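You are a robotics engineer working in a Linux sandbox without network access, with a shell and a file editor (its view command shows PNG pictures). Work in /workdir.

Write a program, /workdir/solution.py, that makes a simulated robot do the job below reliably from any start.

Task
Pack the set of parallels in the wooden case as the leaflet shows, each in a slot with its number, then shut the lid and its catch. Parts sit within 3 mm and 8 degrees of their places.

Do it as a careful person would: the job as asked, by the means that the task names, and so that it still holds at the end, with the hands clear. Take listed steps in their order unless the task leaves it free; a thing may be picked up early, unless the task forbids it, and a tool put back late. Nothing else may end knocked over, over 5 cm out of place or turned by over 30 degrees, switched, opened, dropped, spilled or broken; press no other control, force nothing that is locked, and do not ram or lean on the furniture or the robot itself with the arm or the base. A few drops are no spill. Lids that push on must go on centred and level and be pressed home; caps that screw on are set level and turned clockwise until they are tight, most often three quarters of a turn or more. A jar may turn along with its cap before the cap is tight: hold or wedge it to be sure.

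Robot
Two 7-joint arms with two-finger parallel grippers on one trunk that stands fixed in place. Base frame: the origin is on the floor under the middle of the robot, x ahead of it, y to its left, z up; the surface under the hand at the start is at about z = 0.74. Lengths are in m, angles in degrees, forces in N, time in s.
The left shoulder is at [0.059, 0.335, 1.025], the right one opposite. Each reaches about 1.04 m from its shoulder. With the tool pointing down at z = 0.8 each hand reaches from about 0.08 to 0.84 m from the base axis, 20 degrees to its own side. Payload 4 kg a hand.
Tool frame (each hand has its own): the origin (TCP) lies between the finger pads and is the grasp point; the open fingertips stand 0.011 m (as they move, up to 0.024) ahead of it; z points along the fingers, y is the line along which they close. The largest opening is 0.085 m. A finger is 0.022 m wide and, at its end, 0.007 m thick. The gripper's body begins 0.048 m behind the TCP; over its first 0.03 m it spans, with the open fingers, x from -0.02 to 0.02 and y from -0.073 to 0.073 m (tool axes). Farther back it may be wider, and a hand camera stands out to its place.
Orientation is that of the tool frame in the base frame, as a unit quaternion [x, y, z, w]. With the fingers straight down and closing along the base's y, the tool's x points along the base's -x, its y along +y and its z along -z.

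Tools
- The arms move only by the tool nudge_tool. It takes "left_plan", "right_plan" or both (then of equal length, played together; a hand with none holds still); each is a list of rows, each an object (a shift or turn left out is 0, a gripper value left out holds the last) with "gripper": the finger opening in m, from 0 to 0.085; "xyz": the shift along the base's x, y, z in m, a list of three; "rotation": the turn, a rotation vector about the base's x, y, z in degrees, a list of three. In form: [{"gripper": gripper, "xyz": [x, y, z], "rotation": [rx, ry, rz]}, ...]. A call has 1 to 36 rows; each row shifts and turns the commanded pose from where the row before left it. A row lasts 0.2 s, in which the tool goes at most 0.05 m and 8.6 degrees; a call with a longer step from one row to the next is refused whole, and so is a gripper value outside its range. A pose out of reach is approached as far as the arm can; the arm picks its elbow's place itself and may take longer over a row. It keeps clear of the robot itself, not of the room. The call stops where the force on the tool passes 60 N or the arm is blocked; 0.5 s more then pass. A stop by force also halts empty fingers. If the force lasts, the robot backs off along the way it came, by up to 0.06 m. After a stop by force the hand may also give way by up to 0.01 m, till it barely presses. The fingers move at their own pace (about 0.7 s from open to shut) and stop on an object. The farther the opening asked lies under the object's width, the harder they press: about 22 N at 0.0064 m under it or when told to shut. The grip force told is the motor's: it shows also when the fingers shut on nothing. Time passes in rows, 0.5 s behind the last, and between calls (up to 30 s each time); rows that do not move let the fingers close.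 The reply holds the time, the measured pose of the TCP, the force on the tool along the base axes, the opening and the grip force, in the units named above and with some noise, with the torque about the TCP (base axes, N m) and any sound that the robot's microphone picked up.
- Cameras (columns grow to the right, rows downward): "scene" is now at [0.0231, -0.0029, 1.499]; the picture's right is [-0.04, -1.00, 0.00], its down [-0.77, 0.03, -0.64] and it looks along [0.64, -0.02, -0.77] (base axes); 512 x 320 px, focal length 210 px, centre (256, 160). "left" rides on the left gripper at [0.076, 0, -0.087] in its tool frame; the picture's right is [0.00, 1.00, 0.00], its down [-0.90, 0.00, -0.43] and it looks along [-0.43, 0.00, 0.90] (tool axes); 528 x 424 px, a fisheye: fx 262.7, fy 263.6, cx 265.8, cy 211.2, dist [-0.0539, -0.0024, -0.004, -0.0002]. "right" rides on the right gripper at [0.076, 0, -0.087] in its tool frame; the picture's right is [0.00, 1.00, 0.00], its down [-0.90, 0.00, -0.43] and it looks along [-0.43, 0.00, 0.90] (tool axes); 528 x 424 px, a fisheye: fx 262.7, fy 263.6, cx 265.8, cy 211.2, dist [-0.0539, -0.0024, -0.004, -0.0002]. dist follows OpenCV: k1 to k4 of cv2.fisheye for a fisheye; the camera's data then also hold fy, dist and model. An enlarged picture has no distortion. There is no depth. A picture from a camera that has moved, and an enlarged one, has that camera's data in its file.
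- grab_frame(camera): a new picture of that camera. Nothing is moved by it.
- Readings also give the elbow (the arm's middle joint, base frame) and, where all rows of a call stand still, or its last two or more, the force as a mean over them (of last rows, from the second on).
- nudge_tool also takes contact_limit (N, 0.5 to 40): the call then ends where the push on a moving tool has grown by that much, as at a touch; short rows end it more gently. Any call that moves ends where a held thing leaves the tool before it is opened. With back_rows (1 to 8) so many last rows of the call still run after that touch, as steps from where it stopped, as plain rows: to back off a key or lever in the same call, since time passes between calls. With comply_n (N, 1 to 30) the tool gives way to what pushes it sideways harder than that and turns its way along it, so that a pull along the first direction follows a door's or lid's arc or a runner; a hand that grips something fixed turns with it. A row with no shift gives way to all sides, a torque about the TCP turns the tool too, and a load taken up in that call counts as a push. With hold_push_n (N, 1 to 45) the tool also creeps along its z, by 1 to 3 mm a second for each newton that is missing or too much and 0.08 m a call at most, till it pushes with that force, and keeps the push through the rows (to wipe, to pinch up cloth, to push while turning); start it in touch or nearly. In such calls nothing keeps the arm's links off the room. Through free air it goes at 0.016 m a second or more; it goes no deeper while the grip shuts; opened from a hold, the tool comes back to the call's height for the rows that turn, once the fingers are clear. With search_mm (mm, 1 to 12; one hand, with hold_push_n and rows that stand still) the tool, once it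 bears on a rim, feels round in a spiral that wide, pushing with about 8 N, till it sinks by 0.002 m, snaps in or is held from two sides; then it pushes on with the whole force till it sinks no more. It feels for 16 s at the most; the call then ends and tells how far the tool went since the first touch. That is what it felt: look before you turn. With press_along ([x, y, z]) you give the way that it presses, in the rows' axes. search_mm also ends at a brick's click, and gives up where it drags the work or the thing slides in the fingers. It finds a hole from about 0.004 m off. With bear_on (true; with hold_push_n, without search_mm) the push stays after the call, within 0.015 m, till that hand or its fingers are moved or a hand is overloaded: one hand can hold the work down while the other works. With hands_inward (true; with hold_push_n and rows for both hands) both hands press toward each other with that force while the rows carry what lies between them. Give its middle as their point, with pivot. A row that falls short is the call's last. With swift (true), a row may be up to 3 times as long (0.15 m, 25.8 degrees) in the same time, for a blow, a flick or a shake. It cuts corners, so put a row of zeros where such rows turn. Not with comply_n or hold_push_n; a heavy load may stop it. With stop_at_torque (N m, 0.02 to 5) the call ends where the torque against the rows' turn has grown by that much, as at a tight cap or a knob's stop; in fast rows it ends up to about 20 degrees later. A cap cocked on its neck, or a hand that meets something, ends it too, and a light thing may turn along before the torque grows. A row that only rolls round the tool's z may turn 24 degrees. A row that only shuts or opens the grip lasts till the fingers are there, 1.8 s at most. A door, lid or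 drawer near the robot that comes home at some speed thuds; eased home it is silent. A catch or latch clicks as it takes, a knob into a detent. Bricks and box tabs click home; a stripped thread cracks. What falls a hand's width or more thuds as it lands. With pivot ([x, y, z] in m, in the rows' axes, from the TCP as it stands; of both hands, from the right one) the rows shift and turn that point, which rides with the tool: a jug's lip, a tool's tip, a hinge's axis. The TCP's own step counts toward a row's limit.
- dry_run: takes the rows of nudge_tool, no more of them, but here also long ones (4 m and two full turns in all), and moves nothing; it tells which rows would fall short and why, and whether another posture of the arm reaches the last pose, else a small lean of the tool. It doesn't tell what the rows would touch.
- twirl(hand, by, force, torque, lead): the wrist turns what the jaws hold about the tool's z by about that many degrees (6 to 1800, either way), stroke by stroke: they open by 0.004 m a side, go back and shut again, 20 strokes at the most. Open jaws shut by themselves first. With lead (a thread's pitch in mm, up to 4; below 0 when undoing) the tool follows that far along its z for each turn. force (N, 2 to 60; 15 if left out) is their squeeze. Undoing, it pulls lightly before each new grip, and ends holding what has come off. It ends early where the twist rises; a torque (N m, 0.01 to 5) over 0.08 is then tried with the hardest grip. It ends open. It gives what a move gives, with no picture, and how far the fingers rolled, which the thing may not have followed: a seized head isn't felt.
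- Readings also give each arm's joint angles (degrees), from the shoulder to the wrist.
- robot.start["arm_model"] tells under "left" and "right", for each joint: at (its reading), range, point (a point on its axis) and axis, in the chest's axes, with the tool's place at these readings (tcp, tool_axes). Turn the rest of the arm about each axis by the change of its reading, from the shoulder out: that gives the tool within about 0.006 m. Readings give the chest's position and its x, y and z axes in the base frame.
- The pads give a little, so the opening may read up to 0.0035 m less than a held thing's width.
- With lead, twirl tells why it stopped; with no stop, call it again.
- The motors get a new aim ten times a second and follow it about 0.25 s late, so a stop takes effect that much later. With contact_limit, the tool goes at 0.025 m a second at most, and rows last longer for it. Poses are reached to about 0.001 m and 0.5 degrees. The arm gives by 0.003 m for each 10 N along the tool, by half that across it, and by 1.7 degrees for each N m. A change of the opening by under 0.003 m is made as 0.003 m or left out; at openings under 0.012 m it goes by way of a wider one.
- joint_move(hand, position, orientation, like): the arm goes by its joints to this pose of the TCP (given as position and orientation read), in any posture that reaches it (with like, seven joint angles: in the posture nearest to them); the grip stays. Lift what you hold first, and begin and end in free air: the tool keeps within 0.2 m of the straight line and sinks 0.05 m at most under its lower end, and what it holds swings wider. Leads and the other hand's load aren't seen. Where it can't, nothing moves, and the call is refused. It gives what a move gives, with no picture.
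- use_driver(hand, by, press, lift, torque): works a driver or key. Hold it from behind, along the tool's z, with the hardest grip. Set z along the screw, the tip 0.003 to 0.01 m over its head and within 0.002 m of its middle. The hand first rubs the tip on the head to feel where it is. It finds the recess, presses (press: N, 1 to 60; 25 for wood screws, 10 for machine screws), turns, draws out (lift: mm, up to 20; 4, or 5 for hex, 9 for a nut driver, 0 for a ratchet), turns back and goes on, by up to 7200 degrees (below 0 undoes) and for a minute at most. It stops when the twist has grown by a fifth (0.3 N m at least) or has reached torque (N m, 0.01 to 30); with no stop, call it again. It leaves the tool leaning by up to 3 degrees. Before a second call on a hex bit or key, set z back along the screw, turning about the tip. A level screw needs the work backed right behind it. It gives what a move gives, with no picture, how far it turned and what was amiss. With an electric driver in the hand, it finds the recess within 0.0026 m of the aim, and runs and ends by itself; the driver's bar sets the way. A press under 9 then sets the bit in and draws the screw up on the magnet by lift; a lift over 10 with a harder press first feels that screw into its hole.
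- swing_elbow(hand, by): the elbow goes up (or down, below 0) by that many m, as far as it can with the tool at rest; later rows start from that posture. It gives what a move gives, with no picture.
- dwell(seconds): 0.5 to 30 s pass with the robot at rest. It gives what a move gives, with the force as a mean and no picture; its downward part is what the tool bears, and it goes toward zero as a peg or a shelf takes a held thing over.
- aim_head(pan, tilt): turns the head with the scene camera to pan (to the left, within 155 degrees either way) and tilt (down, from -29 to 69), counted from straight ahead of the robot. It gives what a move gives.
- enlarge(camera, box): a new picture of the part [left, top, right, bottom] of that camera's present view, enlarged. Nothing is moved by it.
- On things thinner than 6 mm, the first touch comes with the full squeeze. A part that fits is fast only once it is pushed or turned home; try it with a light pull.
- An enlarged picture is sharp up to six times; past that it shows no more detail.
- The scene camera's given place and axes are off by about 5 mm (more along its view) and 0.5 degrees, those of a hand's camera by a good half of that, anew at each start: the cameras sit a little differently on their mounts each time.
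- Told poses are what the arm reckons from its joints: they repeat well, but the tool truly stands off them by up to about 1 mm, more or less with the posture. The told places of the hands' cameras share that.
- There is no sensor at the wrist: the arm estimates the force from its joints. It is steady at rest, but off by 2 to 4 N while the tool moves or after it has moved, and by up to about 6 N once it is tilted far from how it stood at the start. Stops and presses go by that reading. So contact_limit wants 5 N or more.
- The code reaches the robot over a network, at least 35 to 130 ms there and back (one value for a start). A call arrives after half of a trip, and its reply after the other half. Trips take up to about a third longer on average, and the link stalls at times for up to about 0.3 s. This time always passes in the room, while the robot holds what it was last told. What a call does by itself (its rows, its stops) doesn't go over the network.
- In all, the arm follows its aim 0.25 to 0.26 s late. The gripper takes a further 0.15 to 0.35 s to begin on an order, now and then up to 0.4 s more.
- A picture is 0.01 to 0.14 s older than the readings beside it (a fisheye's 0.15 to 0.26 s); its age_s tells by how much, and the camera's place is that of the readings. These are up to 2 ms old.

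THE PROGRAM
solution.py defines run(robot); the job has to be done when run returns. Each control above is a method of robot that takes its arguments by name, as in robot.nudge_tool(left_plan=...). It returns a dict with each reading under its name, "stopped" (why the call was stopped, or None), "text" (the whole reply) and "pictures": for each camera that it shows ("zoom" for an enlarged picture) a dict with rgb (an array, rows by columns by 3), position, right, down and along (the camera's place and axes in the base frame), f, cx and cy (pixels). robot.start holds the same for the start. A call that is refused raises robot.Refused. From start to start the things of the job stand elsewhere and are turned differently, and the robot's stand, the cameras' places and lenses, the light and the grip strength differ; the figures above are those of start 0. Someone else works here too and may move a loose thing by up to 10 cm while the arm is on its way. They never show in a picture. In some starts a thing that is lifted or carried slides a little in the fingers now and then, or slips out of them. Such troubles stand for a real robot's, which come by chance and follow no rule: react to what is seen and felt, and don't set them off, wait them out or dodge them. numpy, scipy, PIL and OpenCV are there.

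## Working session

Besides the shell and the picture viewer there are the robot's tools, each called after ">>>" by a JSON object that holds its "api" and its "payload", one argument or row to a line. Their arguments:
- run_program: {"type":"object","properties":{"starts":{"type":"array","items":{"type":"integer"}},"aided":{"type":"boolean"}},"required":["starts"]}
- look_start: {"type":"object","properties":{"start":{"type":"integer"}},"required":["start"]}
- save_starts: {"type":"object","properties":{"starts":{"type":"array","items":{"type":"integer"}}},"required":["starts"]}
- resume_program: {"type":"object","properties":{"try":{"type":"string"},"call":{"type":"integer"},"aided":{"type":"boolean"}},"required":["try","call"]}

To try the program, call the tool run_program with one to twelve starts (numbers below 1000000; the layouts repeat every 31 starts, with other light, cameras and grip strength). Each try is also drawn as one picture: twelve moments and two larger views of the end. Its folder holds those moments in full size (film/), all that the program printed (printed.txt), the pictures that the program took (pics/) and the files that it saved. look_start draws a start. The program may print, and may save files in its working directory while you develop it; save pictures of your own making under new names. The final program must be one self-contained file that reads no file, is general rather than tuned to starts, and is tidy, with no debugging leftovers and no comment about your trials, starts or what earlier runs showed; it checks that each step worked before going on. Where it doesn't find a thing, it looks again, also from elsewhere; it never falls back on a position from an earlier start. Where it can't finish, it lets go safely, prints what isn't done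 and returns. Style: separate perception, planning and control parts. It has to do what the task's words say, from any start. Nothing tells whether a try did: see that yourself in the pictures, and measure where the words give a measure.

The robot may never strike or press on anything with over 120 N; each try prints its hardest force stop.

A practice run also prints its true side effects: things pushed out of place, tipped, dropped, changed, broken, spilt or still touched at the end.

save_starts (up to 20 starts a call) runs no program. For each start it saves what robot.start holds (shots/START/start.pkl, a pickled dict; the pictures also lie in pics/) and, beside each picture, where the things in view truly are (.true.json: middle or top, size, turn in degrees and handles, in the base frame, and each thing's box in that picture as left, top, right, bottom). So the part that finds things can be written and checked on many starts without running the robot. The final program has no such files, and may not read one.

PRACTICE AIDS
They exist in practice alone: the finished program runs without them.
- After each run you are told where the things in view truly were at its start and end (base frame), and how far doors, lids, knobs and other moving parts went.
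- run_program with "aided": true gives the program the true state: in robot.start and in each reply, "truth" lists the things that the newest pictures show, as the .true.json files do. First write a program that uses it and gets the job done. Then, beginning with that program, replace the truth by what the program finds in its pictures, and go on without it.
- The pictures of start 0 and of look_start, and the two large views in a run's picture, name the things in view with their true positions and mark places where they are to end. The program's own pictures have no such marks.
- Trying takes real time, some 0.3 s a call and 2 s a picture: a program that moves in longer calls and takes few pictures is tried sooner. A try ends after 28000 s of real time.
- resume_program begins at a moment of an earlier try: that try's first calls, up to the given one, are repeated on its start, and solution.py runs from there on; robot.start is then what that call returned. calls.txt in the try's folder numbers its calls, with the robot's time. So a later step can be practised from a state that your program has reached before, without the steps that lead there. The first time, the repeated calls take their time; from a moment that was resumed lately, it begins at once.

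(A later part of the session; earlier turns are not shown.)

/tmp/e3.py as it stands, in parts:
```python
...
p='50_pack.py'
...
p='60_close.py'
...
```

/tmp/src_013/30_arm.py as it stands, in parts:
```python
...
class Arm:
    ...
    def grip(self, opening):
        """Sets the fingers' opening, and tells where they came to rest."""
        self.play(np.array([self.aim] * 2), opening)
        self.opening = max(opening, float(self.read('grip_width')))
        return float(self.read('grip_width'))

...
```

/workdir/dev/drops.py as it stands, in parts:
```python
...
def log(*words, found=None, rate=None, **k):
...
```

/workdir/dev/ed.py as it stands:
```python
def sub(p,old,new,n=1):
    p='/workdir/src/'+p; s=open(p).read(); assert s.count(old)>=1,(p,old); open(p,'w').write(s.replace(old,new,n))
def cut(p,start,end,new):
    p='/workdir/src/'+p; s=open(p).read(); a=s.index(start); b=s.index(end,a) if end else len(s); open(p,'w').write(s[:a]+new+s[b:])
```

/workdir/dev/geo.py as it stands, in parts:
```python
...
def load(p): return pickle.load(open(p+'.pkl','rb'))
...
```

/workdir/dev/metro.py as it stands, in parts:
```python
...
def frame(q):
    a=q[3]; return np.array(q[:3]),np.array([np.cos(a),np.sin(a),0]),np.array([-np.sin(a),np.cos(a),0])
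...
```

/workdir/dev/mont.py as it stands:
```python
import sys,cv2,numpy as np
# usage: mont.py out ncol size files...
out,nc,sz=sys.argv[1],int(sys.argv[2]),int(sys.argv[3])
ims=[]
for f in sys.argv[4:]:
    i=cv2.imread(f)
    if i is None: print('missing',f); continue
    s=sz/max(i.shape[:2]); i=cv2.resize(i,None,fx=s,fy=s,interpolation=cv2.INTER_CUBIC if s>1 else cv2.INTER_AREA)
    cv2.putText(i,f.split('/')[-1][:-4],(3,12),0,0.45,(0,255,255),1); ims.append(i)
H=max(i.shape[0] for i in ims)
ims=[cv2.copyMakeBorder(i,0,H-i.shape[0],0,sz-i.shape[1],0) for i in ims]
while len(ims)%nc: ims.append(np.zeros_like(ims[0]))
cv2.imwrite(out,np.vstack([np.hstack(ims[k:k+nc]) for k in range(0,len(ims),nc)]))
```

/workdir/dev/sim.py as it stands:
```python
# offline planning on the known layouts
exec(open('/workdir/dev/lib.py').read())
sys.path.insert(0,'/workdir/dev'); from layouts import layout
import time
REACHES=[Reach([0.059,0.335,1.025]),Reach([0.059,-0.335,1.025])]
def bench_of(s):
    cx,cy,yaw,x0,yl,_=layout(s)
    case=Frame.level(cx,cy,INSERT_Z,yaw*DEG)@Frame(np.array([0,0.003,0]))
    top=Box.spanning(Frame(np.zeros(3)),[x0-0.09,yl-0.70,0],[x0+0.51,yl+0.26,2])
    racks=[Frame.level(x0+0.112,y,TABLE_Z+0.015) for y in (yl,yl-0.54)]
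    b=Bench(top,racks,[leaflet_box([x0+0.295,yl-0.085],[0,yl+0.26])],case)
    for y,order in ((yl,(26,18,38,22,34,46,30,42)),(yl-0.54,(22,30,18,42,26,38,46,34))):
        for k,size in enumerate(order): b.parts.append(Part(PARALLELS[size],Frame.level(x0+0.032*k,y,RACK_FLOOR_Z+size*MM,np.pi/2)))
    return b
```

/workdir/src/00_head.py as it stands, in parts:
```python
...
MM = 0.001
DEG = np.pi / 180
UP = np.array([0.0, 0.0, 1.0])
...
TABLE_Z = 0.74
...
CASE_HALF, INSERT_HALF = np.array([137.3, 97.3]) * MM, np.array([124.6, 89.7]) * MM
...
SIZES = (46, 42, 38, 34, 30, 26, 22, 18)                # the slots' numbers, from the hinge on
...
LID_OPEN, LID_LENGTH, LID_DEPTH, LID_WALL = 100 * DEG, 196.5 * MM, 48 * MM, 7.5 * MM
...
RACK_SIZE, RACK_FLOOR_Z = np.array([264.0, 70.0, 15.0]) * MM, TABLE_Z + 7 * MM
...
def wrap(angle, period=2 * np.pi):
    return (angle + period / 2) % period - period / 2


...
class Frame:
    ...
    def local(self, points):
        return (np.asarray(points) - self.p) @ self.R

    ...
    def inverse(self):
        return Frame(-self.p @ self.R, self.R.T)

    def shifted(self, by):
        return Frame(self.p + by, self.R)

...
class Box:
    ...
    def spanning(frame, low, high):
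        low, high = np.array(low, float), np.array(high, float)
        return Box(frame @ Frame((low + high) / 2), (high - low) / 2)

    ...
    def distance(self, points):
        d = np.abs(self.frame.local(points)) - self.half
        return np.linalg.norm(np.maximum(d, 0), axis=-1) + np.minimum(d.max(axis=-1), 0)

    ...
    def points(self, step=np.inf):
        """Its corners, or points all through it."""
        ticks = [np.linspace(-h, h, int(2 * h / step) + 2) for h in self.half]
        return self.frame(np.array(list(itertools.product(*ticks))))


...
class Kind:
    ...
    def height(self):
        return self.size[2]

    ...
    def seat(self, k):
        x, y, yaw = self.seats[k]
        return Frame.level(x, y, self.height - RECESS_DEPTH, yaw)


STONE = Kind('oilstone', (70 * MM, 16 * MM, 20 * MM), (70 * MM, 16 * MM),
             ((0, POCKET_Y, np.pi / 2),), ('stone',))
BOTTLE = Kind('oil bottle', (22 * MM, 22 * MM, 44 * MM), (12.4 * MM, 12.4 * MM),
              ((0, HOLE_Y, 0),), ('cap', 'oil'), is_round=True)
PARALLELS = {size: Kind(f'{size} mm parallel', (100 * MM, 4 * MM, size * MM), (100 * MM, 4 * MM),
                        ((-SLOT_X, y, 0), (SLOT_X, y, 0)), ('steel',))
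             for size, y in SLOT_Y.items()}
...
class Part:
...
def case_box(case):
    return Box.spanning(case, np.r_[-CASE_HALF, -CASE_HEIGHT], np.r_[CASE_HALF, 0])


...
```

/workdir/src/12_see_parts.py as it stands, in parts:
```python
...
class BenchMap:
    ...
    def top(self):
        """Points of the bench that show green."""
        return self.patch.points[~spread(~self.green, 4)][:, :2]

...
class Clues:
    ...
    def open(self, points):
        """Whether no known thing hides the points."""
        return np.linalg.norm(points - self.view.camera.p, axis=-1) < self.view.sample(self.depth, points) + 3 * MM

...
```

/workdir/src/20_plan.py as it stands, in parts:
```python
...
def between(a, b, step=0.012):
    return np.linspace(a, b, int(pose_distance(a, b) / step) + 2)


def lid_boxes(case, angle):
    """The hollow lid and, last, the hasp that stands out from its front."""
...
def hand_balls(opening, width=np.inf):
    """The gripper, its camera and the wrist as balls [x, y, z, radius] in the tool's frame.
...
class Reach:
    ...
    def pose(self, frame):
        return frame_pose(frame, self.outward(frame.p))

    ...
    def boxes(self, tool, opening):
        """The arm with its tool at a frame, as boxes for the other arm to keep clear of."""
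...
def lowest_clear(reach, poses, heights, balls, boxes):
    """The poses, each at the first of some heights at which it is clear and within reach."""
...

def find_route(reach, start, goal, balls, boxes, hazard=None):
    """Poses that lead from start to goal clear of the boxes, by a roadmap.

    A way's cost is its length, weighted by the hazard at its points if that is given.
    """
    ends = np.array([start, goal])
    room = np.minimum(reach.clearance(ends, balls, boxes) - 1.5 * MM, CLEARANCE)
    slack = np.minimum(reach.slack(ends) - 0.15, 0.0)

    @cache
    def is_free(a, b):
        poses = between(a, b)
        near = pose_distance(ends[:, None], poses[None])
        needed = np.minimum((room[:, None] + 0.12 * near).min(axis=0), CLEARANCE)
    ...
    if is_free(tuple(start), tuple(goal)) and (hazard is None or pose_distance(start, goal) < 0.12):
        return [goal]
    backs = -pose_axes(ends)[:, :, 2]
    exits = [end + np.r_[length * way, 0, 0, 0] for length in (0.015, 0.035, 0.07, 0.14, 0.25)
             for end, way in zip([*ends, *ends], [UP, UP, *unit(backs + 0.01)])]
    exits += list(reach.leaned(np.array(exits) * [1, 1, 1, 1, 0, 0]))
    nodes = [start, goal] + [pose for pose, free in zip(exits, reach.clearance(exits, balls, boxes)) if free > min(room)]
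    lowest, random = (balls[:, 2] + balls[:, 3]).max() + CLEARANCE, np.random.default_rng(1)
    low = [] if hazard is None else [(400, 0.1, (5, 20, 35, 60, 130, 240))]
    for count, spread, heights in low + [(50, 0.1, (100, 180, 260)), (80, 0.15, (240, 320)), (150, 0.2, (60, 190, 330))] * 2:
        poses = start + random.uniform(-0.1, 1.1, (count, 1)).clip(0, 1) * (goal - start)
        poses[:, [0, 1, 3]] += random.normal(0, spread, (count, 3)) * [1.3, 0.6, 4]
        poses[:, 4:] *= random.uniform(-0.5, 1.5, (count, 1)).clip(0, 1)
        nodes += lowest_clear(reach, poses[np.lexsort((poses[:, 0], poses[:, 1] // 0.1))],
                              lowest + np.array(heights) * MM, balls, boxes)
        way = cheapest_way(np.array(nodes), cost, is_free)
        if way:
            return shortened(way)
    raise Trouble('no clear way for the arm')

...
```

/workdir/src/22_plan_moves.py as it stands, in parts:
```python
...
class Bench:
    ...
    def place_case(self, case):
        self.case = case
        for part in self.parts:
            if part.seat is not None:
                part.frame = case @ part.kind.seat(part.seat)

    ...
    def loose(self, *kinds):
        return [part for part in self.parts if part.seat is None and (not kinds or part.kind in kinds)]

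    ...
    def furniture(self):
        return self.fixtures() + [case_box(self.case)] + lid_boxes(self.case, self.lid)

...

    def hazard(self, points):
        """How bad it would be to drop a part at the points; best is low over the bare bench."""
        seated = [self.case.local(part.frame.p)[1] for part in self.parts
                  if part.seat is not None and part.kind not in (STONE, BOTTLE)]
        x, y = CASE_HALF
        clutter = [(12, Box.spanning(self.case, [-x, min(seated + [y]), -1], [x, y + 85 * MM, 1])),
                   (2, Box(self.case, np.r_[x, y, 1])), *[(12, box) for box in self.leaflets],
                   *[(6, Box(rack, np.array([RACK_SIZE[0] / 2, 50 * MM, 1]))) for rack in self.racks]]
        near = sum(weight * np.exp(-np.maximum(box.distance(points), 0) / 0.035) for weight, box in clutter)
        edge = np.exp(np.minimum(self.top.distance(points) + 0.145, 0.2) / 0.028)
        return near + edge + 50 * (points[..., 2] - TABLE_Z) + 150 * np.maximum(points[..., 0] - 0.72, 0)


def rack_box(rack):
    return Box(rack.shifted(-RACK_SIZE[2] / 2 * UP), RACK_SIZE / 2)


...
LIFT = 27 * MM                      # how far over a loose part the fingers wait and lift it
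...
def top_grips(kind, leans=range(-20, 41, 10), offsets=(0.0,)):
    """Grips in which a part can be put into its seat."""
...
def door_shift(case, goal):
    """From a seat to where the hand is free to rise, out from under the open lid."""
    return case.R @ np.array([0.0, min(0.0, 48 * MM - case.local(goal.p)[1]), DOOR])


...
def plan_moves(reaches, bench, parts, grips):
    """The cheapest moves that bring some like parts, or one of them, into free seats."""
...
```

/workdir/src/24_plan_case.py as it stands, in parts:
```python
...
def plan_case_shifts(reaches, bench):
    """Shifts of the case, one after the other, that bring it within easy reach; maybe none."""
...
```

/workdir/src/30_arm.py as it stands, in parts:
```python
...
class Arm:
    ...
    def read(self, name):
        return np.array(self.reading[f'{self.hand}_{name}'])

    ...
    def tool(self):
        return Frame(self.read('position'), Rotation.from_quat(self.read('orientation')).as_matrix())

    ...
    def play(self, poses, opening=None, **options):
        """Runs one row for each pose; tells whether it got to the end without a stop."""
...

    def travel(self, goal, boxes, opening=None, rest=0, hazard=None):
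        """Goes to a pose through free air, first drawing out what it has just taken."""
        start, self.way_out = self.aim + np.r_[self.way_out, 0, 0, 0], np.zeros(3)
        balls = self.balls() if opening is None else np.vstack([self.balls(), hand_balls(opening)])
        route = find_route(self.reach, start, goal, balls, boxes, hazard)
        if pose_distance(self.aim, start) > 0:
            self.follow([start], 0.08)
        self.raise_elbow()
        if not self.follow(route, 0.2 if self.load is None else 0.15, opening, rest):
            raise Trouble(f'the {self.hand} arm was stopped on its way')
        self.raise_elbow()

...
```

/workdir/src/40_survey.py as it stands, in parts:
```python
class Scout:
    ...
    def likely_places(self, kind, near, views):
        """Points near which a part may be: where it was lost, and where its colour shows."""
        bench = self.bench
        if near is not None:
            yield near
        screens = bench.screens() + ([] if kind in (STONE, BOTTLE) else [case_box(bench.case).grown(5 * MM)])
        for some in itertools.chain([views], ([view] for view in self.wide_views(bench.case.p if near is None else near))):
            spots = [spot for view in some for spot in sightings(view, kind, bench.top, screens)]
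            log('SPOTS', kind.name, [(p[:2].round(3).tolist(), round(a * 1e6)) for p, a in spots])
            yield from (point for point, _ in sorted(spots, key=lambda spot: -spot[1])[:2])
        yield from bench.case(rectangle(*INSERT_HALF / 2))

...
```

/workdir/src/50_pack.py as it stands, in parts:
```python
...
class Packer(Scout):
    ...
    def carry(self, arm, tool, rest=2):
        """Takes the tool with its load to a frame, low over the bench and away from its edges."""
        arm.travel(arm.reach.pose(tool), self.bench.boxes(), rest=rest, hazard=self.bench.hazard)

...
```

```bash
cd /workdir; cat > dev/rec.sh <<'EOF'
#!/bin/bash
# rec.sh RUN [width] [t0]: the recovery lines of the logs, short
for d in /workdir/runs/$1*; do echo "== ${d##*/}"; grep "DROP\|FOUND\|TROUBLE\|FAILED\|astray\|!!\|PUSH\|STOPPED\|UNTW" $d/log.txt | grep -v "was let fall\|had to be pushed" | sed 's/ mm parallel//; s/array//g; s/ near \[[^]]*\]//; s/moved \[\]//; s/ TRUE.*//; s/ case \[.*//; s/ play.*//; s/\.[0-9] v/ v/; s/-0\.0\b/0/g; s/\.0\b//g; s/,//g; s/  */ /g' | awk '$1>'${3:-60} | uniq -f2 | cut -c1-${2:-200}; done
EOF
dev/rec.sh 021_start7 130; dev/rec.sh 021_start16 130
```

```text
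== 021_start7
 78 v013 FOUND oilstone 4 moved ['34' '38' '46'] [46 z[0 0 1] e1.1] [38 z[0 0 1] e0.8] [34 z[0 0 1] e548.6] [oi z[0 0 1]] [0.5 0.4
 116 v017 FOUND oilstone 4 
 131 v021 FOUND oil bottle 4 [oi z[0 0 1]] 
 131 v021 astray seat False width 12.4
 144 v022 !! left None ['heard: thud thud'] False [ 4. 32.5 -7.3 66.3 4.1 81.4 2.2]
 144 v022 DROP oil bottle 0.25 [0.59 0.256 1.024]
 162 v026 FOUND oil bottle 4 moved ['34' '26'] [oi z[-1 0 0]] [34 z[0 0.2 1] e0.5] [26 z[0 -0.2 1] e0.7] [0.48 0.33]
 192 v030 FOUND oil bottle 4 [oi z[-1 0 0]] 
 210 v030 PUSH behind [ 0. 97. 0.] tool z [-0. -0.34 -0.94] went [ 0. 95. 2.] [-0.8 -3.7 2.6]
 227 v034 FOUND oil bottle 4 [oi z[0 0 1]] 
 227 v034 astray seat False width 12.4
 267 v038 astray seat False width 16
 295 v042 astray seat False width 4
 328 v047 TROUBLE the 46 rests on the rim of its place
 333 v047 astray seat False width 4
 383 v052 !! left None ['heard: thud'] False [24.7 47.1 3.3 41.7 -2.6 76.2 -7.9]
 383 v052 DROP 46 0.67 [0.704 0.047 1.019]
 401 v056 FOUND 46 4 [46 z[0 -1 0] e0.8] [0.63]
 414 v056 astray onward False width 46
 423 v057 TROUBLE no clear way for the arm
 423 v057 TROUBLE there is no place to put the 46 down
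 423 v057 FAILED 46 the 46 mm parallel could not be packed
 479 v062 !! left None ['heard: thud'] False [ 23.2 54.1 -3.5 32.1 2.8 84.2 -13. ]
 479 v062 DROP 42 0.7 [0.703 0.039 0.988]
 498 v066 FOUND 42 4 [42 z[0 0 1] e0.8] [46 z[0 1 0] e0.3] [0.4 0.49]
 533 v070 FOUND 42 4 [42 z[0 0 1] e0.7] [0.51]
 533 v070 astray seat False width 4
 643 v084 TROUBLE the 38 rests on the rim of its place
 643 v084 astray seat False width 4
 646 v085 TROUBLE the 38 is not where it was
 662 v089 FOUND 38 4 moved ['46'] [38 z[0 -1 0] e0.7] [0.44]
 686 v089 astray onward False width 38
 694 v090 TROUBLE no clear way for the arm
 694 v090 TROUBLE there is no place to put the 38 down
 694 v090 FAILED 38 the 38 mm parallel could not be packed
 700 v090 astray seat False width 4
 737 v096 TROUBLE the 34 rests on the rim of its place
 742 v096 astray seat False width 4
 777 v101 TROUBLE the 34 is not where it was
 798 v105 FOUND 34 4 moved ['46'] [34 z[0 0.2 1] e155.4] [38 z[0 1 0.3] e19] [0.25 0.24]
 840 v109 FOUND 34 4 moved ['46'] [34 z[0 0.2 1] e155.5] [0.42]
 840 v109 TROUBLE the 34 is out of reach
 880 v113 FOUND 34 4 moved ['46'] [34 z[0 0.2 1] e155.6] [0.36]
 880 v113 TROUBLE the 34 is out of reach
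 919 v117 FOUND 34 4 moved ['46'] [34 z[0 0.2 1] e155.4] [0.38]
 919 v117 TROUBLE the 34 is out of reach
 957 v121 FOUND 34 4 moved ['46'] [34 z[0 0.2 1] e155.4] [0.36]
 957 v121 FAILED 34 the 34 mm parallel could not be packed
1051 v132 TROUBLE the 30 is not in its place
1069 v136 FOUND 30 4 moved ['38' '46'] [30 z[0 1 0.2] e2.1] [0.34]
1119 v140 FOUND 30 4 moved ['46'] 
1133 v140 astray onward False width 30.2
1145 v141 TROUBLE the 30 did not come between the fingers
1163 v145 FOUND 30 4 moved ['38' '46'] [30 z[0 -1 0] e2.2] [46 z[0 1 0] e37.9] [0.55 0.3]
1216 v149 FOUND 30 4 moved ['46' '38'] 
1243 v149 PUSH drag [ 8. -29. 0.] tool z [ 0.3 -0.17 -0.94] went [ 9. -27. -2.] [-0.1 5.2 6.7]
1265 v153 FOUND 30 4 moved ['38'] [30 z[0 -1 0] e0.6] [0.72]
1302 v157 FOUND 30 4 moved ['38'] 
1319 v157 PUSH drag [ 8. -29. 0.] tool z [ 0.3 -0.17 -0.94] went [ 8. -25. -5.] [-0.1 5.6 8.2]
1342 v161 FOUND 30 4 moved ['38'] [30 z[0 -1 0] e0.9] [0.72]
1379 v165 FOUND 30 4 moved ['38'] 
1396 v165 PUSH drag [ 8. -29. 0.] tool z [ 0.3 -0.17 -0.94] went [ 9. -25. -5.] [0.1 5.1 8.2]
1418 v169 FOUND 30 4 moved ['38'] [30 z[0 -1 0] e1.1] [0.71]
1455 v173 FOUND 30 4 moved ['38'] 
1455 v173 FAILED 30 the 30 mm parallel could not be packed
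== 021_start16
 80 v013 FOUND oilstone 4 moved ['46'] [oi z[0 0 1]] [0.43]
 108 v017 FOUND oilstone 4 
 130 v021 FOUND oil bottle 4 [oi z[0 0 1]] 
 130 v021 astray seat False width 12.4
 143 v022 DROP oil bottle 0 [0.545 0.358 0.868]
 156 v026 FOUND oil bottle 4 [oi z[-1 0 0]] 
 170 v030 astray onward False width 22
 192 v031 astray seat True width 12.4
 227 v035 astray seat False width 16
 239 v036 DROP oilstone 0.34 [ 0.565 -0.224 0.851]
 255 v040 FOUND oilstone 4 moved ['30' '42'] [42 z[0 0.2 1] e0.8] [30 z[0 -0.2 1] e0.8] [oi z[0 0 1]] [0.49 0.39 0.33]
 286 v044 FOUND oilstone 4 [oi z[0 0 1]] [0.54]
 286 v044 astray seat False width 16
 381 v053 !! left None ['heard: thud thud'] False [27.5 43.4 -2. 68.5 1.5 66.5 4. ]
 381 v053 DROP 46 0.68 [0.577 0.048 0.905]
 399 v057 FOUND 46 4 
 608 v089 TROUBLE the 46 was not found
 677 v098 FOUND 46 4 
 821 v121 TROUBLE the 46 was not found
 890 v130 FOUND 46 4 
1033 v153 TROUBLE the 46 was not found
1033 v153 FAILED 46 the 46 mm parallel could not be packed
1033 v153 astray seat False width 4
1077 v158 TROUBLE the 42 is not where it was
1091 v162 FOUND 42 4 [42 z[0 0.2 1] e0.8] [0.46]
1112 v162 PUSH behind [ 0. -47. 0.] tool z [ 0. 0. -1.] went [ 1. -44. 3.] [0. 3.7 4.3]
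1122 v166 FOUND 42 4 [42 z[0.1 0.2 1] e0.7] [0.45]
1122 v166 astray relay False width 4
1144 v167 TROUBLE the 42 did not come between the fingers
1159 v171 FOUND 42 4 [42 z[0.1 0.2 1] e0.1] [0.55]
1159 v171 astray relay False width 4
1191 v172 astray seat False width 4
```

```bash
cd /workdir; for s in 0 5 21 27; do dev/rec.sh 021_start$s 110 | grep -v "astray seat\|!! .* None .'heard" | sed 's/ v[0-9]* / &/; s/  */ /g; s/FOUND/F/; s/TROUBLE the/T/; s/ False width/ w/'; done
```

```text
== 021_start0
 87 v013 F oilstone 4 [oi z[0 0 1]] [0.47]
 109 v017 F oil bottle 4 [oi z[0 0 1]] 
 121 v018 DROP oil bottle -1 [0.569 0.377 0.823]
 130 v022 F oil bottle 4 [oi z[0 0 1]] 
 179 v026 PUSH behind [ 0. -67. 0.] tool z [ 0.45 0.46 -0.77] went [ -0. -66. 1.] [2.5 3.7 3.4]
 191 v030 F oilstone 4 [oi z[0 0 1]] [0.43]
 208 v031 DROP oilstone 0.57 [ 0.701 -0.104 1.049]
 223 v034 F oilstone 3 
 245 v039 F oilstone 4 moved ['38' '46'] [46 z[0 0.2 1] e0.7] [oi z[0 0 1]] [38 z[0 -0.2 1] e0.9] [0.52 0.
 361 v047 PUSH behind [-47. -0. 0.] tool z [ 0.24 0.24 -0.94] went [-47. -0. 2.] [2.9 0.9 1.1]
 374 v051 F 46 4 [46 z[0 -0.2 1] e1] [0.49]
 469 v060 DROP 42 0.51 [0.712 0.098 0.855]
 491 v064 F 42 4 [42 z[0 -1 0] e1.4] [0.65]
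 513 v068 F 42 4 [42 z[0 -1 0] e1.4] [0.81]
 513 v068 astray onward w 42
 634 v078 DROP 38 0.49 [0.674 0.096 0.839]
 654 v082 F 38 4 [38 z[0 1 0] e1.3] [0.5]
 676 v086 F 38 4 [38 z[0 1 0] e1.3] [0.73]
 676 v086 astray onward w 38
 748 v091 UNTWIST time_s: 760.6
 780 v092 DROP 34 0.52 [ 0.728 -0.122 1.047]
 794 v095 F 34 3 [34 z[0 -1 -0.1] e462.1] [0.57]
 812 v096 DROP 34 0.09 [0.647 0.184 0.825]
 826 v100 F 34 4 [34 z[0 1 0] e1.7] [0.37]
 844 v104 F 34 4 [34 z[0 1 0] e1.5] [0.62]
 844 v104 astray onward w 34
 924 v109 PUSH drag [-19. -23. 0.] tool z [-0.07 0.64 -0.77] went [-15. -19. -3.] [5. 5.6 7.3]
 937 v113 F 34 4 [34 z[0 -1 0] e245.9] [0.6]
 937 v113 T 34 is out of reach
 973 v117 F 34 4 [34 z[0 -1 0] e246] [0.67]
 973 v117 T 34 is out of reach
1001 v121 F 34 4 [34 z[0 -1 0] e246] [0.67]
1001 v121 T 34 is out of reach
1036 v125 F 34 4 [34 z[0 -1 0] e245.9] [0.67]
1036 v125 FAILED 34 the 34 mm parallel could not be packed
1304 v157 T 34 is out of reach
1328 v161 F 34 4 [34 z[0 -1 0] e244.3] [0.74]
1328 v161 T 34 is out of reach
1356 v165 F 34 4 [34 z[0 -1 0] e244.4] [0.72]
1356 v165 T 34 is out of reach
1392 v169 F 34 4 [34 z[0 -1 0] e244.5] [0.71]
1392 v169 FAILED 34 the 34 mm parallel could not be packed
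== 021_start5
 89 v013 F oilstone 4 [oi z[0 0 1]] [0.46]
 112 v017 F oil bottle 4 [oi z[0 0 1]] 
 180 v026 DROP oilstone -1 [ 0.606 -0.302 0.795]
 190 v030 F oilstone 4 [oi z[0 0 1]] [0.56]
 317 v043 DROP 42 0.01 [0.741 0.312 0.843]
 329 v047 F 42 4 [42 z[0 -0.2 1] e0.6] [0.52]
 387 v052 DROP 42 0.81 [0.755 0.062 0.878]
 410 v056 F 42 4 [42 z[0 1 0] e0.7] [0.69]
 410 v056 astray onward w 42
 445 v058 T 42 did not come between the fingers
 459 v058 T 42 was laid down
 477 v062 F 42 4 [42 z[0 -1 0] e0.6] [0.66]
 477 v062 astray onward w 42
 548 v068 DROP 38 -1 [ 0.696 -0.195 0.816]
 568 v072 F 38 4 [38 z[0 0 1] e0.5] [0.57]
 657 v081 DROP 34 0.99 [0.765 0.078 0.847]
 674 v085 F 34 4 [34 z[0 -1 0] e0.5] [0.34]
 702 v086 DROP 34 0.71 [ 0.621 -0.012 1.036]
 713 v090 F 34 4 [34 z[0 0.2 1] e162.4] [0.32]
 740 v090 PUSH drag [ 0. 30. 0.] tool z [ 0.24 -0.25 -0.94] went [ 1. 26. -1.] [ 0.6 -3.3 6.6]
 758 v094 F 34 4 [34 z[0 1 0] e0.2] [0.7]
 758 v094 astray onward w 34
 841 v099 PUSH behind [-40. 25. 0.] tool z [ 0.08 -0.33 -0.94] went [-40. 24. 0.] [ 0.5 -0.9 0.1]
 856 v103 F 34 4 [34 z[0 0.4 0.9] e79] [0.26]
 856 v103 T 34 is out of reach
 885 v107 F 34 4 [34 z[0 0.2 1] e68.2] [0.41]
 910 v107 PUSH behind [-40. 25. 0.] tool z [ 0.08 -0.33 -0.94] went [-40. 25. 0.] [-0.2 -1. -0.5]
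 925 v111 F 34 4 [34 z[0 0.4 0.9] e78.9] [0.36]
 925 v111 FAILED 34 the 34 mm parallel could not be packed
1224 v143 PUSH behind [-47. 1. 0.] tool z [ 0.24 -0.25 -0.94] went [-48. 1. 1.] [ 0.9 -0.1 -2.2]
1239 v147 F 34 4 [34 z[0 0.2 1] e68.1] [0.54]
1262 v147 PUSH behind [-40. 25. 0.] tool z [ 0.08 -0.33 -0.94] went [-39. 25. 1.] [0.4 0.6 0.1]
1277 v151 F 34 4 [34 z[0 0.4 0.9] e79.1] [0.37]
1301 v151 PUSH behind [-47. 1. 0.] tool z [ 0.24 -0.25 -0.94] went [-47. 2. 0.] [ 1.4 -0.6 -1.1]
1316 v155 F 34 4 [34 z[0 0.2 1] e68.2] [0.48]
1316 v155 FAILED 34 the 34 mm parallel could not be packed
== 021_start21
 88 v013 F oilstone 4 [oi z[0 0 1]] [0.48]
 113 v017 F oil bottle 4 [oi z[0 0 1]] 
 125 v018 DROP oil bottle 0.17 [0.562 0.305 0.874]
 138 v022 F oil bottle 4 moved ['38'] [38 z[0 -0.2 1] e0.7] [0.41]
 167 v027 F oil bottle 4 [oi z[-1 0 0]] 
 167 v027 astray onward w 22
 219 v032 astray relay w 16
 285 v038 DROP 46 0.12 [ 0.702 -0.253 0.857]
 295 v042 F 46 4 moved ['38'] [46 z[0 0.8 0.6] e0.8] [38 z[0 -0.2 1] e1.1] [0.53 0.42]
 321 v046 F 46 4 
 369 v050 PUSH behind [ 0. -47. 0.] tool z [-0. 0.34 -0.94] went [ 1. -48. 0.] [2.9 0.4 0.2]
 380 v054 F 46 4 [46 z[0 -0.8 0.6] e1.2] [0.56]
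 380 v054 astray onward w 40.6
 399 v055 T 46 did not come between the fingers
 413 v059 F 46 4 [46 z[0.3 0 1] e1.3] [0.66]
 609 v080 DROP 34 -1 [ 0.711 -0.245 0.812]
 623 v084 F 34 4 [34 z[0 0 1] e548.2] [0.53]
 680 v089 DROP 34 0.11 [0.629 0.186 0.827]
 694 v093 F 34 4 [34 z[0 0 1] e1.4] [0.44]
 709 v097 F 34 4 [34 z[0 0 1] e1.2] [0.56]
 754 v102 DROP 30 -1 [0.678 0.293 0.816]
 764 v106 F 30 4 [30 z[0 0 1] e0.6] [0.48]
== 021_start27
 93 v013 F oilstone 4 [oi z[0 0 1]] [0.47]
 122 v017 F oil bottle 4 [oi z[0 0 1]] 
 138 v018 DROP oil bottle 0.33 [0.571 0.308 0.877]
 149 v022 F oil bottle 4 moved ['38' '34'] [oi z[-1 0 0]] [34 z[0 0.2 1] e0.8] [38 z[0 -0.2 1] e0.9] [0.47
 183 v026 F oil bottle 4 [oi z[-1 -0.1 -0.1]] 
 198 v026 PUSH behind [ 0. -97. 0.] tool z [ 0.24 -0.24 -0.94] went [ -0. -97. -1.] [-0.6 2.2 -1.6]
 213 v030 F oil bottle 4 [oi z[-1 0 0.2]] 
 213 v030 astray onward w 22
 295 v036 DROP oilstone -1 [ 0.755 -0.13 0.803]
 313 v040 F oilstone 4 [oi z[0 0 1]] [0.53]
 462 v053 DROP 42 0.09 [0.702 0.255 0.837]
 473 v057 F 42 4 [42 z[0 -0.9 -0.4] e1.1] [0.63]
 491 v061 F 42 4 [42 z[0 -0.9 -0.4] e1.1] [0.71]
 491 v061 astray onward w 40.4
 570 v067 DROP 42 0.2 [ 0.709 -0.207 0.902]
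 585 v071 F 42 4 moved ['34'] [42 z[0 -0.9 0.5] e0.7] [34 z[0 0.2 1] e548.5] [0.65 0.36]
 613 v071 PUSH behind [ 0. -47. 0.] tool z [-0. 0.34 -0.94] went [ -0. -47. -0.] [-1.6 1.2 1.1]
 629 v075 F 42 4 [42 z[0 -0.9 0.5] e0.4] [0.55]
 629 v075 astray onward w 39.1
 650 v076 T 42 did not come between the fingers
 661 v080 F 42 4 [42 z[-0.3 0 1] e0.5] [0.5]
 884 v101 DROP 30 0.7 [0.562 0.058 0.99 ]
 902 v105 F 30 4 [30 z[0 -0.8 0.6] e2.3] [0.37]
 926 v106 DROP 30 -1 [0.677 0.345 0.816]
 937 v110 F 30 4 [30 z[0 0 1] e0.2] [0.49]
 972 v114 T 30 is out of reach
 988 v118 F 30 4 [30 z[0 -0.8 0.6] e2.5] [0.46]
 988 v118 T 30 is out of reach
1011 v122 F 30 4 [30 z[0 -0.8 0.6] e2.3] [0.45]
1011 v122 T 30 is out of reach
1037 v126 F 30 4 [30 z[0 -0.8 0.6] e2] [0.45]
1037 v126 FAILED 30 the 30 mm parallel could not be packed
1266 v150 T 30 is out of reach
1284 v154 F 30 4 [30 z[0 -0.8 0.5] e1.9] [0.45]
1284 v154 T 30 is out of reach
1309 v158 F 30 4 [30 z[0 -0.8 0.5] e1.8] [0.46]
1309 v158 T 30 is out of reach
1335 v162 F 30 4 [30 z[0 -0.8 0.6] e1.7] [0.47]
1335 v162 FAILED 30 the 30 mm parallel could not be packed
```

```bash
cd /workdir; cat dev/vv.py | head -20; python3 dev/vv.py 4 380 021_0:94,111,112,113 021_5:88,89,101,102 021_7:54,55,57,58 021_27:102,103,104,105
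```

```text
# vv.py ncol size run:n run:n ... : montage of numbered views of several runs into pics/a.png
import sys,glob,subprocess
def P(run): return [f for f in sorted(glob.glob(f'/workdir/runs/{run}/pics/*.png'),key=lambda f:int(f.split('/')[-1].split('_')[0])) if not f.split('/')[-1].startswith('000')]
F=[]
for a in sys.argv[3:]:
    r,ns=a.split(':'); r=r.replace('_','_start')
    F+=[P(r)[int(n)-1 if int(n)>0 else int(n)] for n in ns.split(',')]
subprocess.run(['python3','/workdir/dev/mont.py','/workdir/pics/a.png',sys.argv[1],sys.argv[2]]+F)
```

View /workdir/pics/a.png

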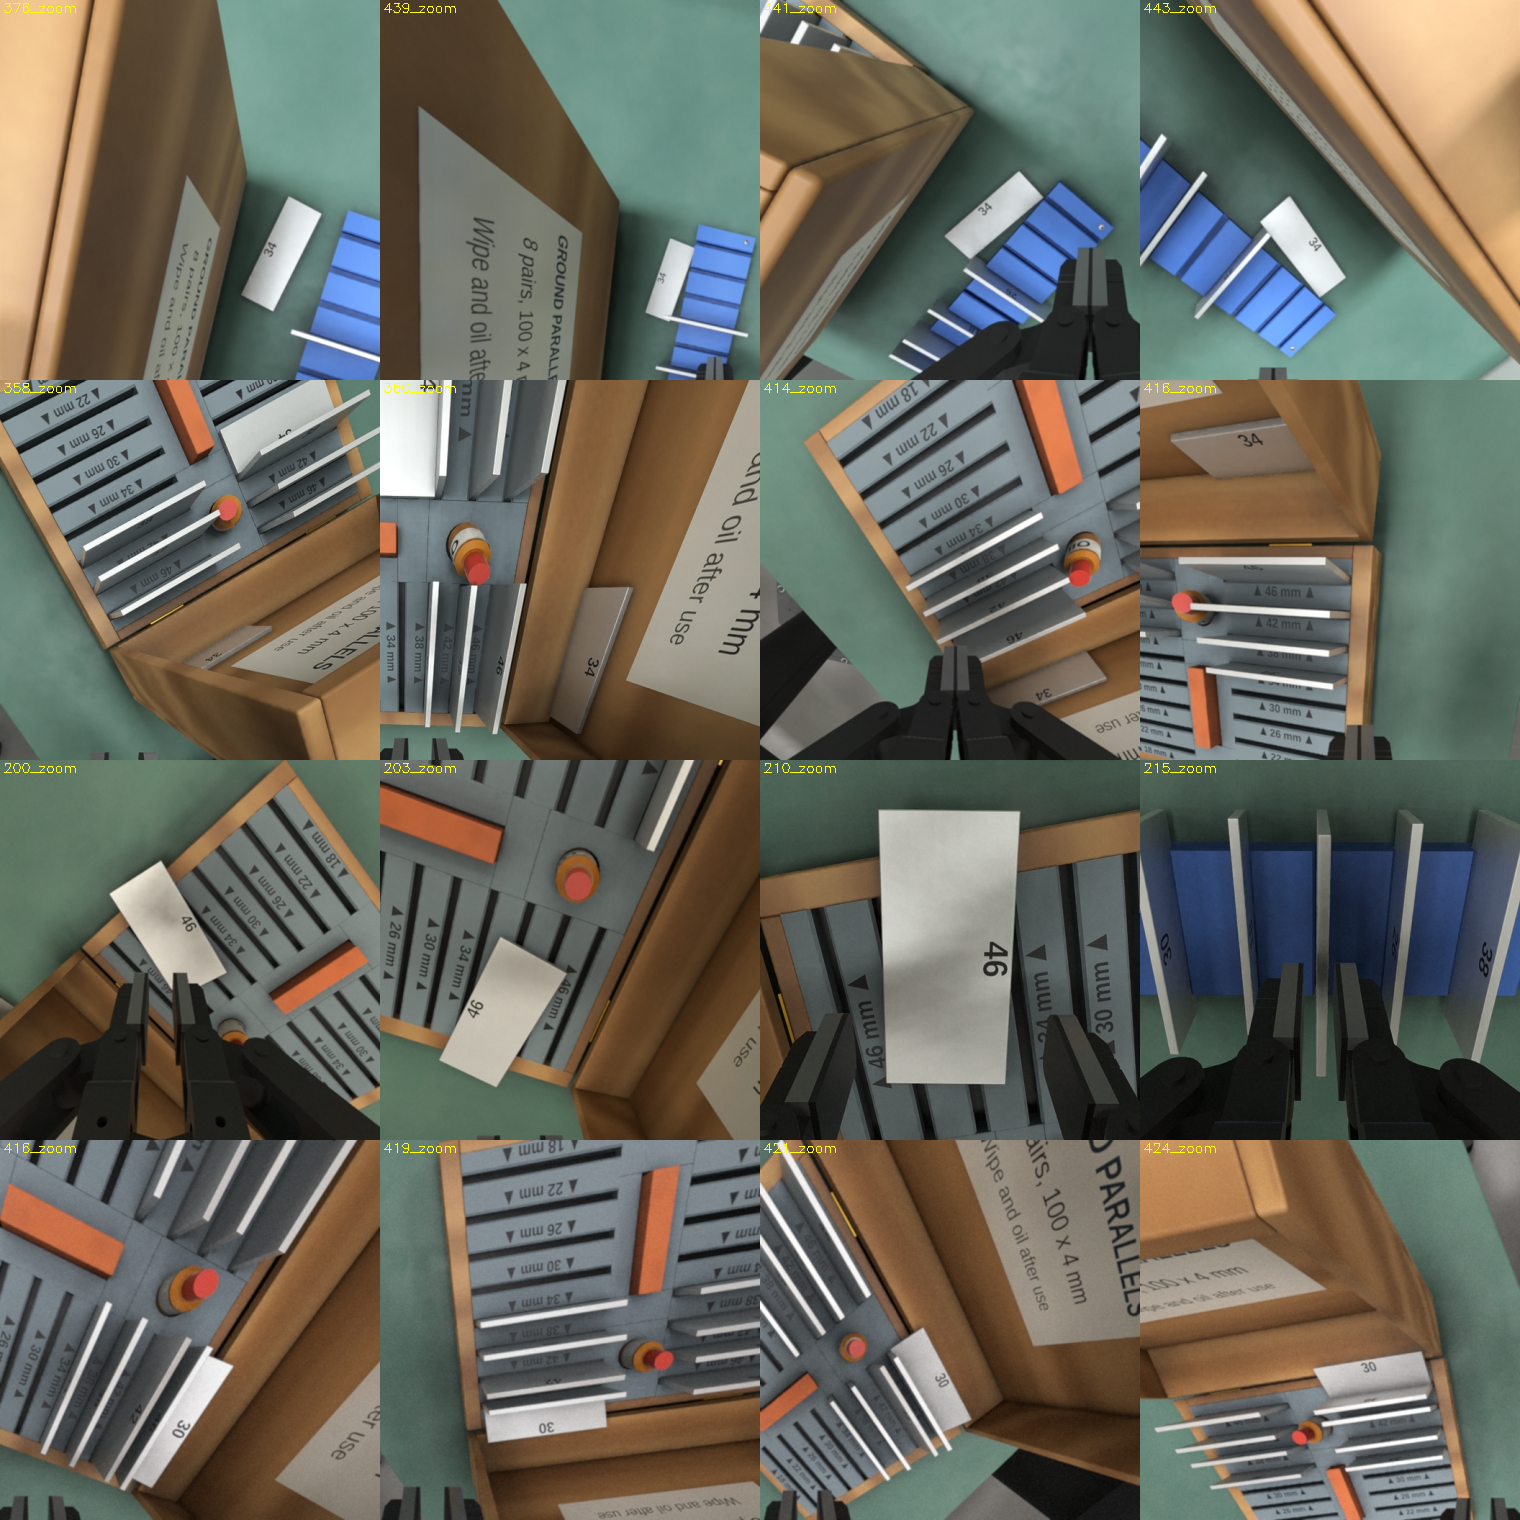

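```bash
cd /workdir
cat > /tmp/t50.py <<'EOF'
exec(open('/workdir/dev/sim.py').read())
out=[]
for s in range(31):
    b=bench_of(s); pts=np.vstack([x.points() for x in lid_boxes(b.case,LID_OPEN)[:-1]])
    out.append(f'{s}: x{b.case.p[0]:.2f} yaw{b.case.yaw/DEG:.0f} lid{(pts[:,0].min()-(b.top.frame.p[0]-b.top.half[0]))/MM:.0f} case{(case_box(b.case).points()[:,0].min()-(b.top.frame.p[0]-b.top.half[0]))/MM:.0f}')
print(' | '.join(out))
EOF
python3 /tmp/t50.py; cat /tmp/t33.py | head -40
```

```text
0: x0.64 yaw-177 lid58 case48 | 1: x0.68 yaw82 lid32 case115 | 2: x0.67 yaw79 lid74 case155 | 3: x0.68 yaw36 lid65 case114 | 4: x0.73 yaw87 lid147 case230 | 5: x0.69 yaw178 lid102 case105 | 6: x0.67 yaw-2 lid139 case132 | 7: x0.62 yaw-12 lid111 case70 | 8: x0.72 yaw150 lid115 case157 | 9: x0.62 yaw-172 lid102 case75 | 10: x0.68 yaw165 lid108 case129 | 11: x0.62 yaw170 lid53 case67 | 12: x0.60 yaw-7 lid77 case53 | 13: x0.66 yaw176 lid118 case124 | 14: x0.63 yaw103 lid30 case111 | 15: x0.61 yaw93 lid23 case106 | 16: x0.63 yaw-25 lid152 case69 | 17: x0.70 yaw28 lid101 case140 | 18: x0.64 yaw179 lid102 case103 | 19: x0.77 yaw102 lid170 case251 | 20: x0.68 yaw178 lid140 case143 | 21: x0.58 yaw175 lid29 case36 | 22: x0.69 yaw87 lid108 case191 | 23: x0.60 yaw27 lid0 case38 | 24: x0.69 yaw-22 lid157 case83 | 25: x0.78 yaw127 lid153 case219 | 26: x0.49 yaw89 lid13 case96 | 27: x0.65 yaw160 lid65 case94 | 28: x0.58 yaw-8 lid59 case32 | 29: x0.66 yaw126 lid42 case109 | 30: x0.66 yaw81 lid14 case96
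exec(open('/workdir/dev/sim.py').read())
for s in map(int,sys.argv[1:]):
    b=bench_of(s); t=time.process_time(); legs=plan_case_shifts(REACHES,b); t=time.process_time()-t
    for leg in legs: b.place_case(b.case.shifted(leg))
    out=[]; costs=[]
    for size in SIZES:
        kind=PARALLELS[size]
        for _ in range(2):
            ms=plan_moves(REACHES,b,b.loose(kind),top_grips(kind))
            if not ms: ms=plan_moves(REACHES,b,b.loose(kind),all_top_grips(kind)); out.append('ALL')
            if not ms: out.append(f'FAIL{size}'); continue
            m=ms[0]; b.parts.remove(m.part); b.parts.append(Part(kind,b.case@kind.seat(m.seat),m.seat)); costs.append(m.cost)
    print(s,(sum(legs,0*UP)[:2]/MM).round(),f'{t:.0f}s max {max(costs):.1f}',*out,end=' | ',flush=True)
```

```bash
cd /workdir; cat > /tmp/e5.py <<'EOF'
exec(open('/workdir/dev/ed.py').read())
p='22_plan_moves.py'
cut(p,'    def hazard(self, points):','def rack_box','''    def hazard(self, points, scatter=12 * MM):
        """How bad it would be to drop a part at the points; best is low over the bare bench."""
        seated = [self.case.local(part.frame.p)[1] for part in self.parts
                  if part.seat is not None and part.kind not in (STONE, BOTTLE)]
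        (x, y), height = CASE_HALF, points[..., 2] - TABLE_Z
        clutter = [(8, Box.spanning(self.case, [-x, min(seated + [y]), -1], [x, y, 1])),
                   (20, Box.spanning(self.case, [-x, y, -1], [x, y + 85 * MM, 1])),
                   (1, Box(self.case, np.r_[x, y, 1])), *[(15, box) for box in self.leaflets],
                   *[(4, Box(rack, np.array([RACK_SIZE[0] / 2, 50 * MM, 1]))) for rack in self.racks]]
        scatter = scatter + 0.15 * np.maximum(height - 0.05, 0)
        near = sum(weight * np.exp(-np.maximum(box.distance(points), 0) / (1.5 * scatter)) for weight, box in clutter)
        edge = 60 / (1 + np.exp(np.minimum(-self.top.distance(points) / scatter - 1.5, 20)))
        return near + edge + 30 * height + 150 * np.maximum(points[..., 0] - 0.76, 0)

    def gates(self):
        """Poses in which a hand may take a load past the ends of the open lid, but for their height."""
        return np.array([np.r_[self.case([end * (CASE_HALF[0] + gap * MM), y * MM, 0.0]),
                               wrap(self.case.yaw, np.pi) + yaw * DEG, -end * lean * DEG * self.case.R[:2, 0]]
                         for end, gap, y, yaw, lean in itertools.product(
                             (-1, 1), (28, 40, 55, 75, 100), (30, 85, 150, 215), (-90, 0, 90), (0, 20, 40))])


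''')
p='20_plan.py'
sub(p,'def find_route(reach, start, goal, balls, boxes, hazard=None):','def find_route(reach, start, goal, balls, boxes, hazard=None, gates=None):')
sub(p,'''    A way's cost is its length, weighted by the hazard at its points if that is given.
''','''    A way's cost is its length, weighted by the hazard at its points if that is given.
    The gates are poses worth trying in narrow places.
''')
sub(p,'''    low = [] if hazard is None else [(400, 0.1, (5, 20, 35, 60, 130, 240))]
''','''    low = [] if hazard is None else [(400, 0.1, (5, 20, 35, 60, 130, 240))]
    if gates is not None:
        nodes += lowest_clear(reach, gates, lowest + np.array([5, 20, 35, 60]) * MM, balls, boxes)
''')
sub('30_arm.py','def travel(self, goal, boxes, opening=None, rest=0, hazard=None):','def travel(self, goal, boxes, opening=None, rest=0, **care):')
sub('30_arm.py','find_route(self.reach, start, goal, balls, boxes, hazard)','find_route(self.reach, start, goal, balls, boxes, **care)')
sub('50_pack.py','''        arm.travel(arm.reach.pose(tool), self.bench.boxes(), rest=rest, hazard=self.bench.hazard)''','''        bench = self.bench
        hazard = partial(bench.hazard, scatter=30 * MM) if arm.load.kind.is_round else bench.hazard
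        arm.travel(arm.reach.pose(tool), bench.boxes(), rest=rest, hazard=hazard, gates=bench.gates())''')
EOF
python3 /tmp/e5.py
cat > dev/routes.py <<'EOF'
# routes.py starts..: carrying routes on the known layouts, drawn from above into pics/a.png
exec(open('/workdir/dev/sim.py').read())
ims=[]
for s in map(int,sys.argv[2:]):
    b=bench_of(s); legs=plan_case_shifts(REACHES,b)
    for leg in legs: b.place_case(b.case.shifted(leg))
    for k in (STONE,BOTTLE): b.parts.append(Part(k,b.case@k.seat(0),0))
    im=np.full((360,440,3),255,np.uint8); c=b.top.frame.p
    px=lambda p:np.c_[220-(np.atleast_2d(p)[:,1]-c[1])*500,180-(np.atleast_2d(p)[:,0]-c[0]+0.03)*500].astype(np.int32)
    for box in [b.top]+b.furniture(): cv2.polylines(im,[cv2.convexHull(px(box.points()))],True,(150,150,150),1)
    out=[];T=[]
    for size in SIZES:
        kind=PARALLELS[size]
        for _ in range(2):
            m=plan_moves(REACHES,b,b.loose(kind),top_grips(kind))[0]; b.parts.remove(m.part)
            if size in (46,34,22):
                held=Part(kind,m.grip.tool.inverse()); pts=held.box().points(15*MM); balls=np.vstack([hand_balls(4*MM),np.c_[pts,0*pts[:,0]]])
                a=m.reach.pose(m.start.shifted(LIFT*UP)@m.grip.tool); z=m.reach.pose(m.goal.shifted(door_shift(b.case,m.goal))@m.grip.tool)
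                t=time.process_time(); way=[a]+find_route(m.reach,a,z,balls,b.boxes(),b.hazard,b.gates() if sys.argv[1]=='1' else None); T.append(time.process_time()-t)
                P=np.vstack([between(p,q,0.005) for p,q in zip(way,way[1:])]); out.append(f'{(1+b.hazard(P[:,:3])).sum()*0.005:.1f}')
                for p,q in zip(P,P[1:]):
                    h=min(1,(p[2]-TABLE_Z-0.04)/0.25); cv2.line(im,tuple(px(p)[0].tolist()),tuple(px(q)[0].tolist()),(int(255*(1-h)),0,int(255*h)),1)
            b.parts.append(Part(kind,b.case@kind.seat(m.seat),m.seat))
    print(s,*out,f'{np.mean(T):.0f}s',flush=True); cv2.putText(im,str(s),(5,20),0,0.6,(0,0,0)); cv2.imwrite(f'/tmp/route{s}.png',im)
EOF
export OMP_NUM_THREADS=1; (python3 dev/routes.py 1 0 5 7 16 21 27 > /tmp/o1 2>&1 & python3 dev/routes.py 1 3 8 11 12 23 28 > /tmp/o2 2>&1; wait); cat /tmp/o1 /tmp/o2; python3 dev/mont.py pics/a.png 4 400 $(for s in 0 5 7 16 21 27 3 8 11 12 23 28; do echo /tmp/route$s.png; done)
```

```text
0 4.1 18.8 2.7 18.2 2.3 23.4 1s
5 3.8 15.3 2.7 15.3 2.4 11.6 1s
7 14.7 4.4 14.4 3.1 13.1 3.0 1s
16 9.1 5.0 6.4 3.1 6.1 2.7 1s
21 4.1 8.3 2.3 8.1 1.9 12.4 1s
27 3.7 13.5 2.9 14.0 2.0 20.4 1s
3 8.8 2.9 8.7 2.2 10.5 3.4 1s
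8 2.9 14.3 2.2 12.6 2.1 11.9 1s
11 3.4 13.9 2.5 10.6 2.4 14.5 1s
12 18.2 4.4 18.0 2.4 19.6 2.6 1s
23 5.4 3.8 5.2 2.5 7.5 3.2 1s
28 21.6 3.2 20.5 2.5 18.8 2.1 1s
```

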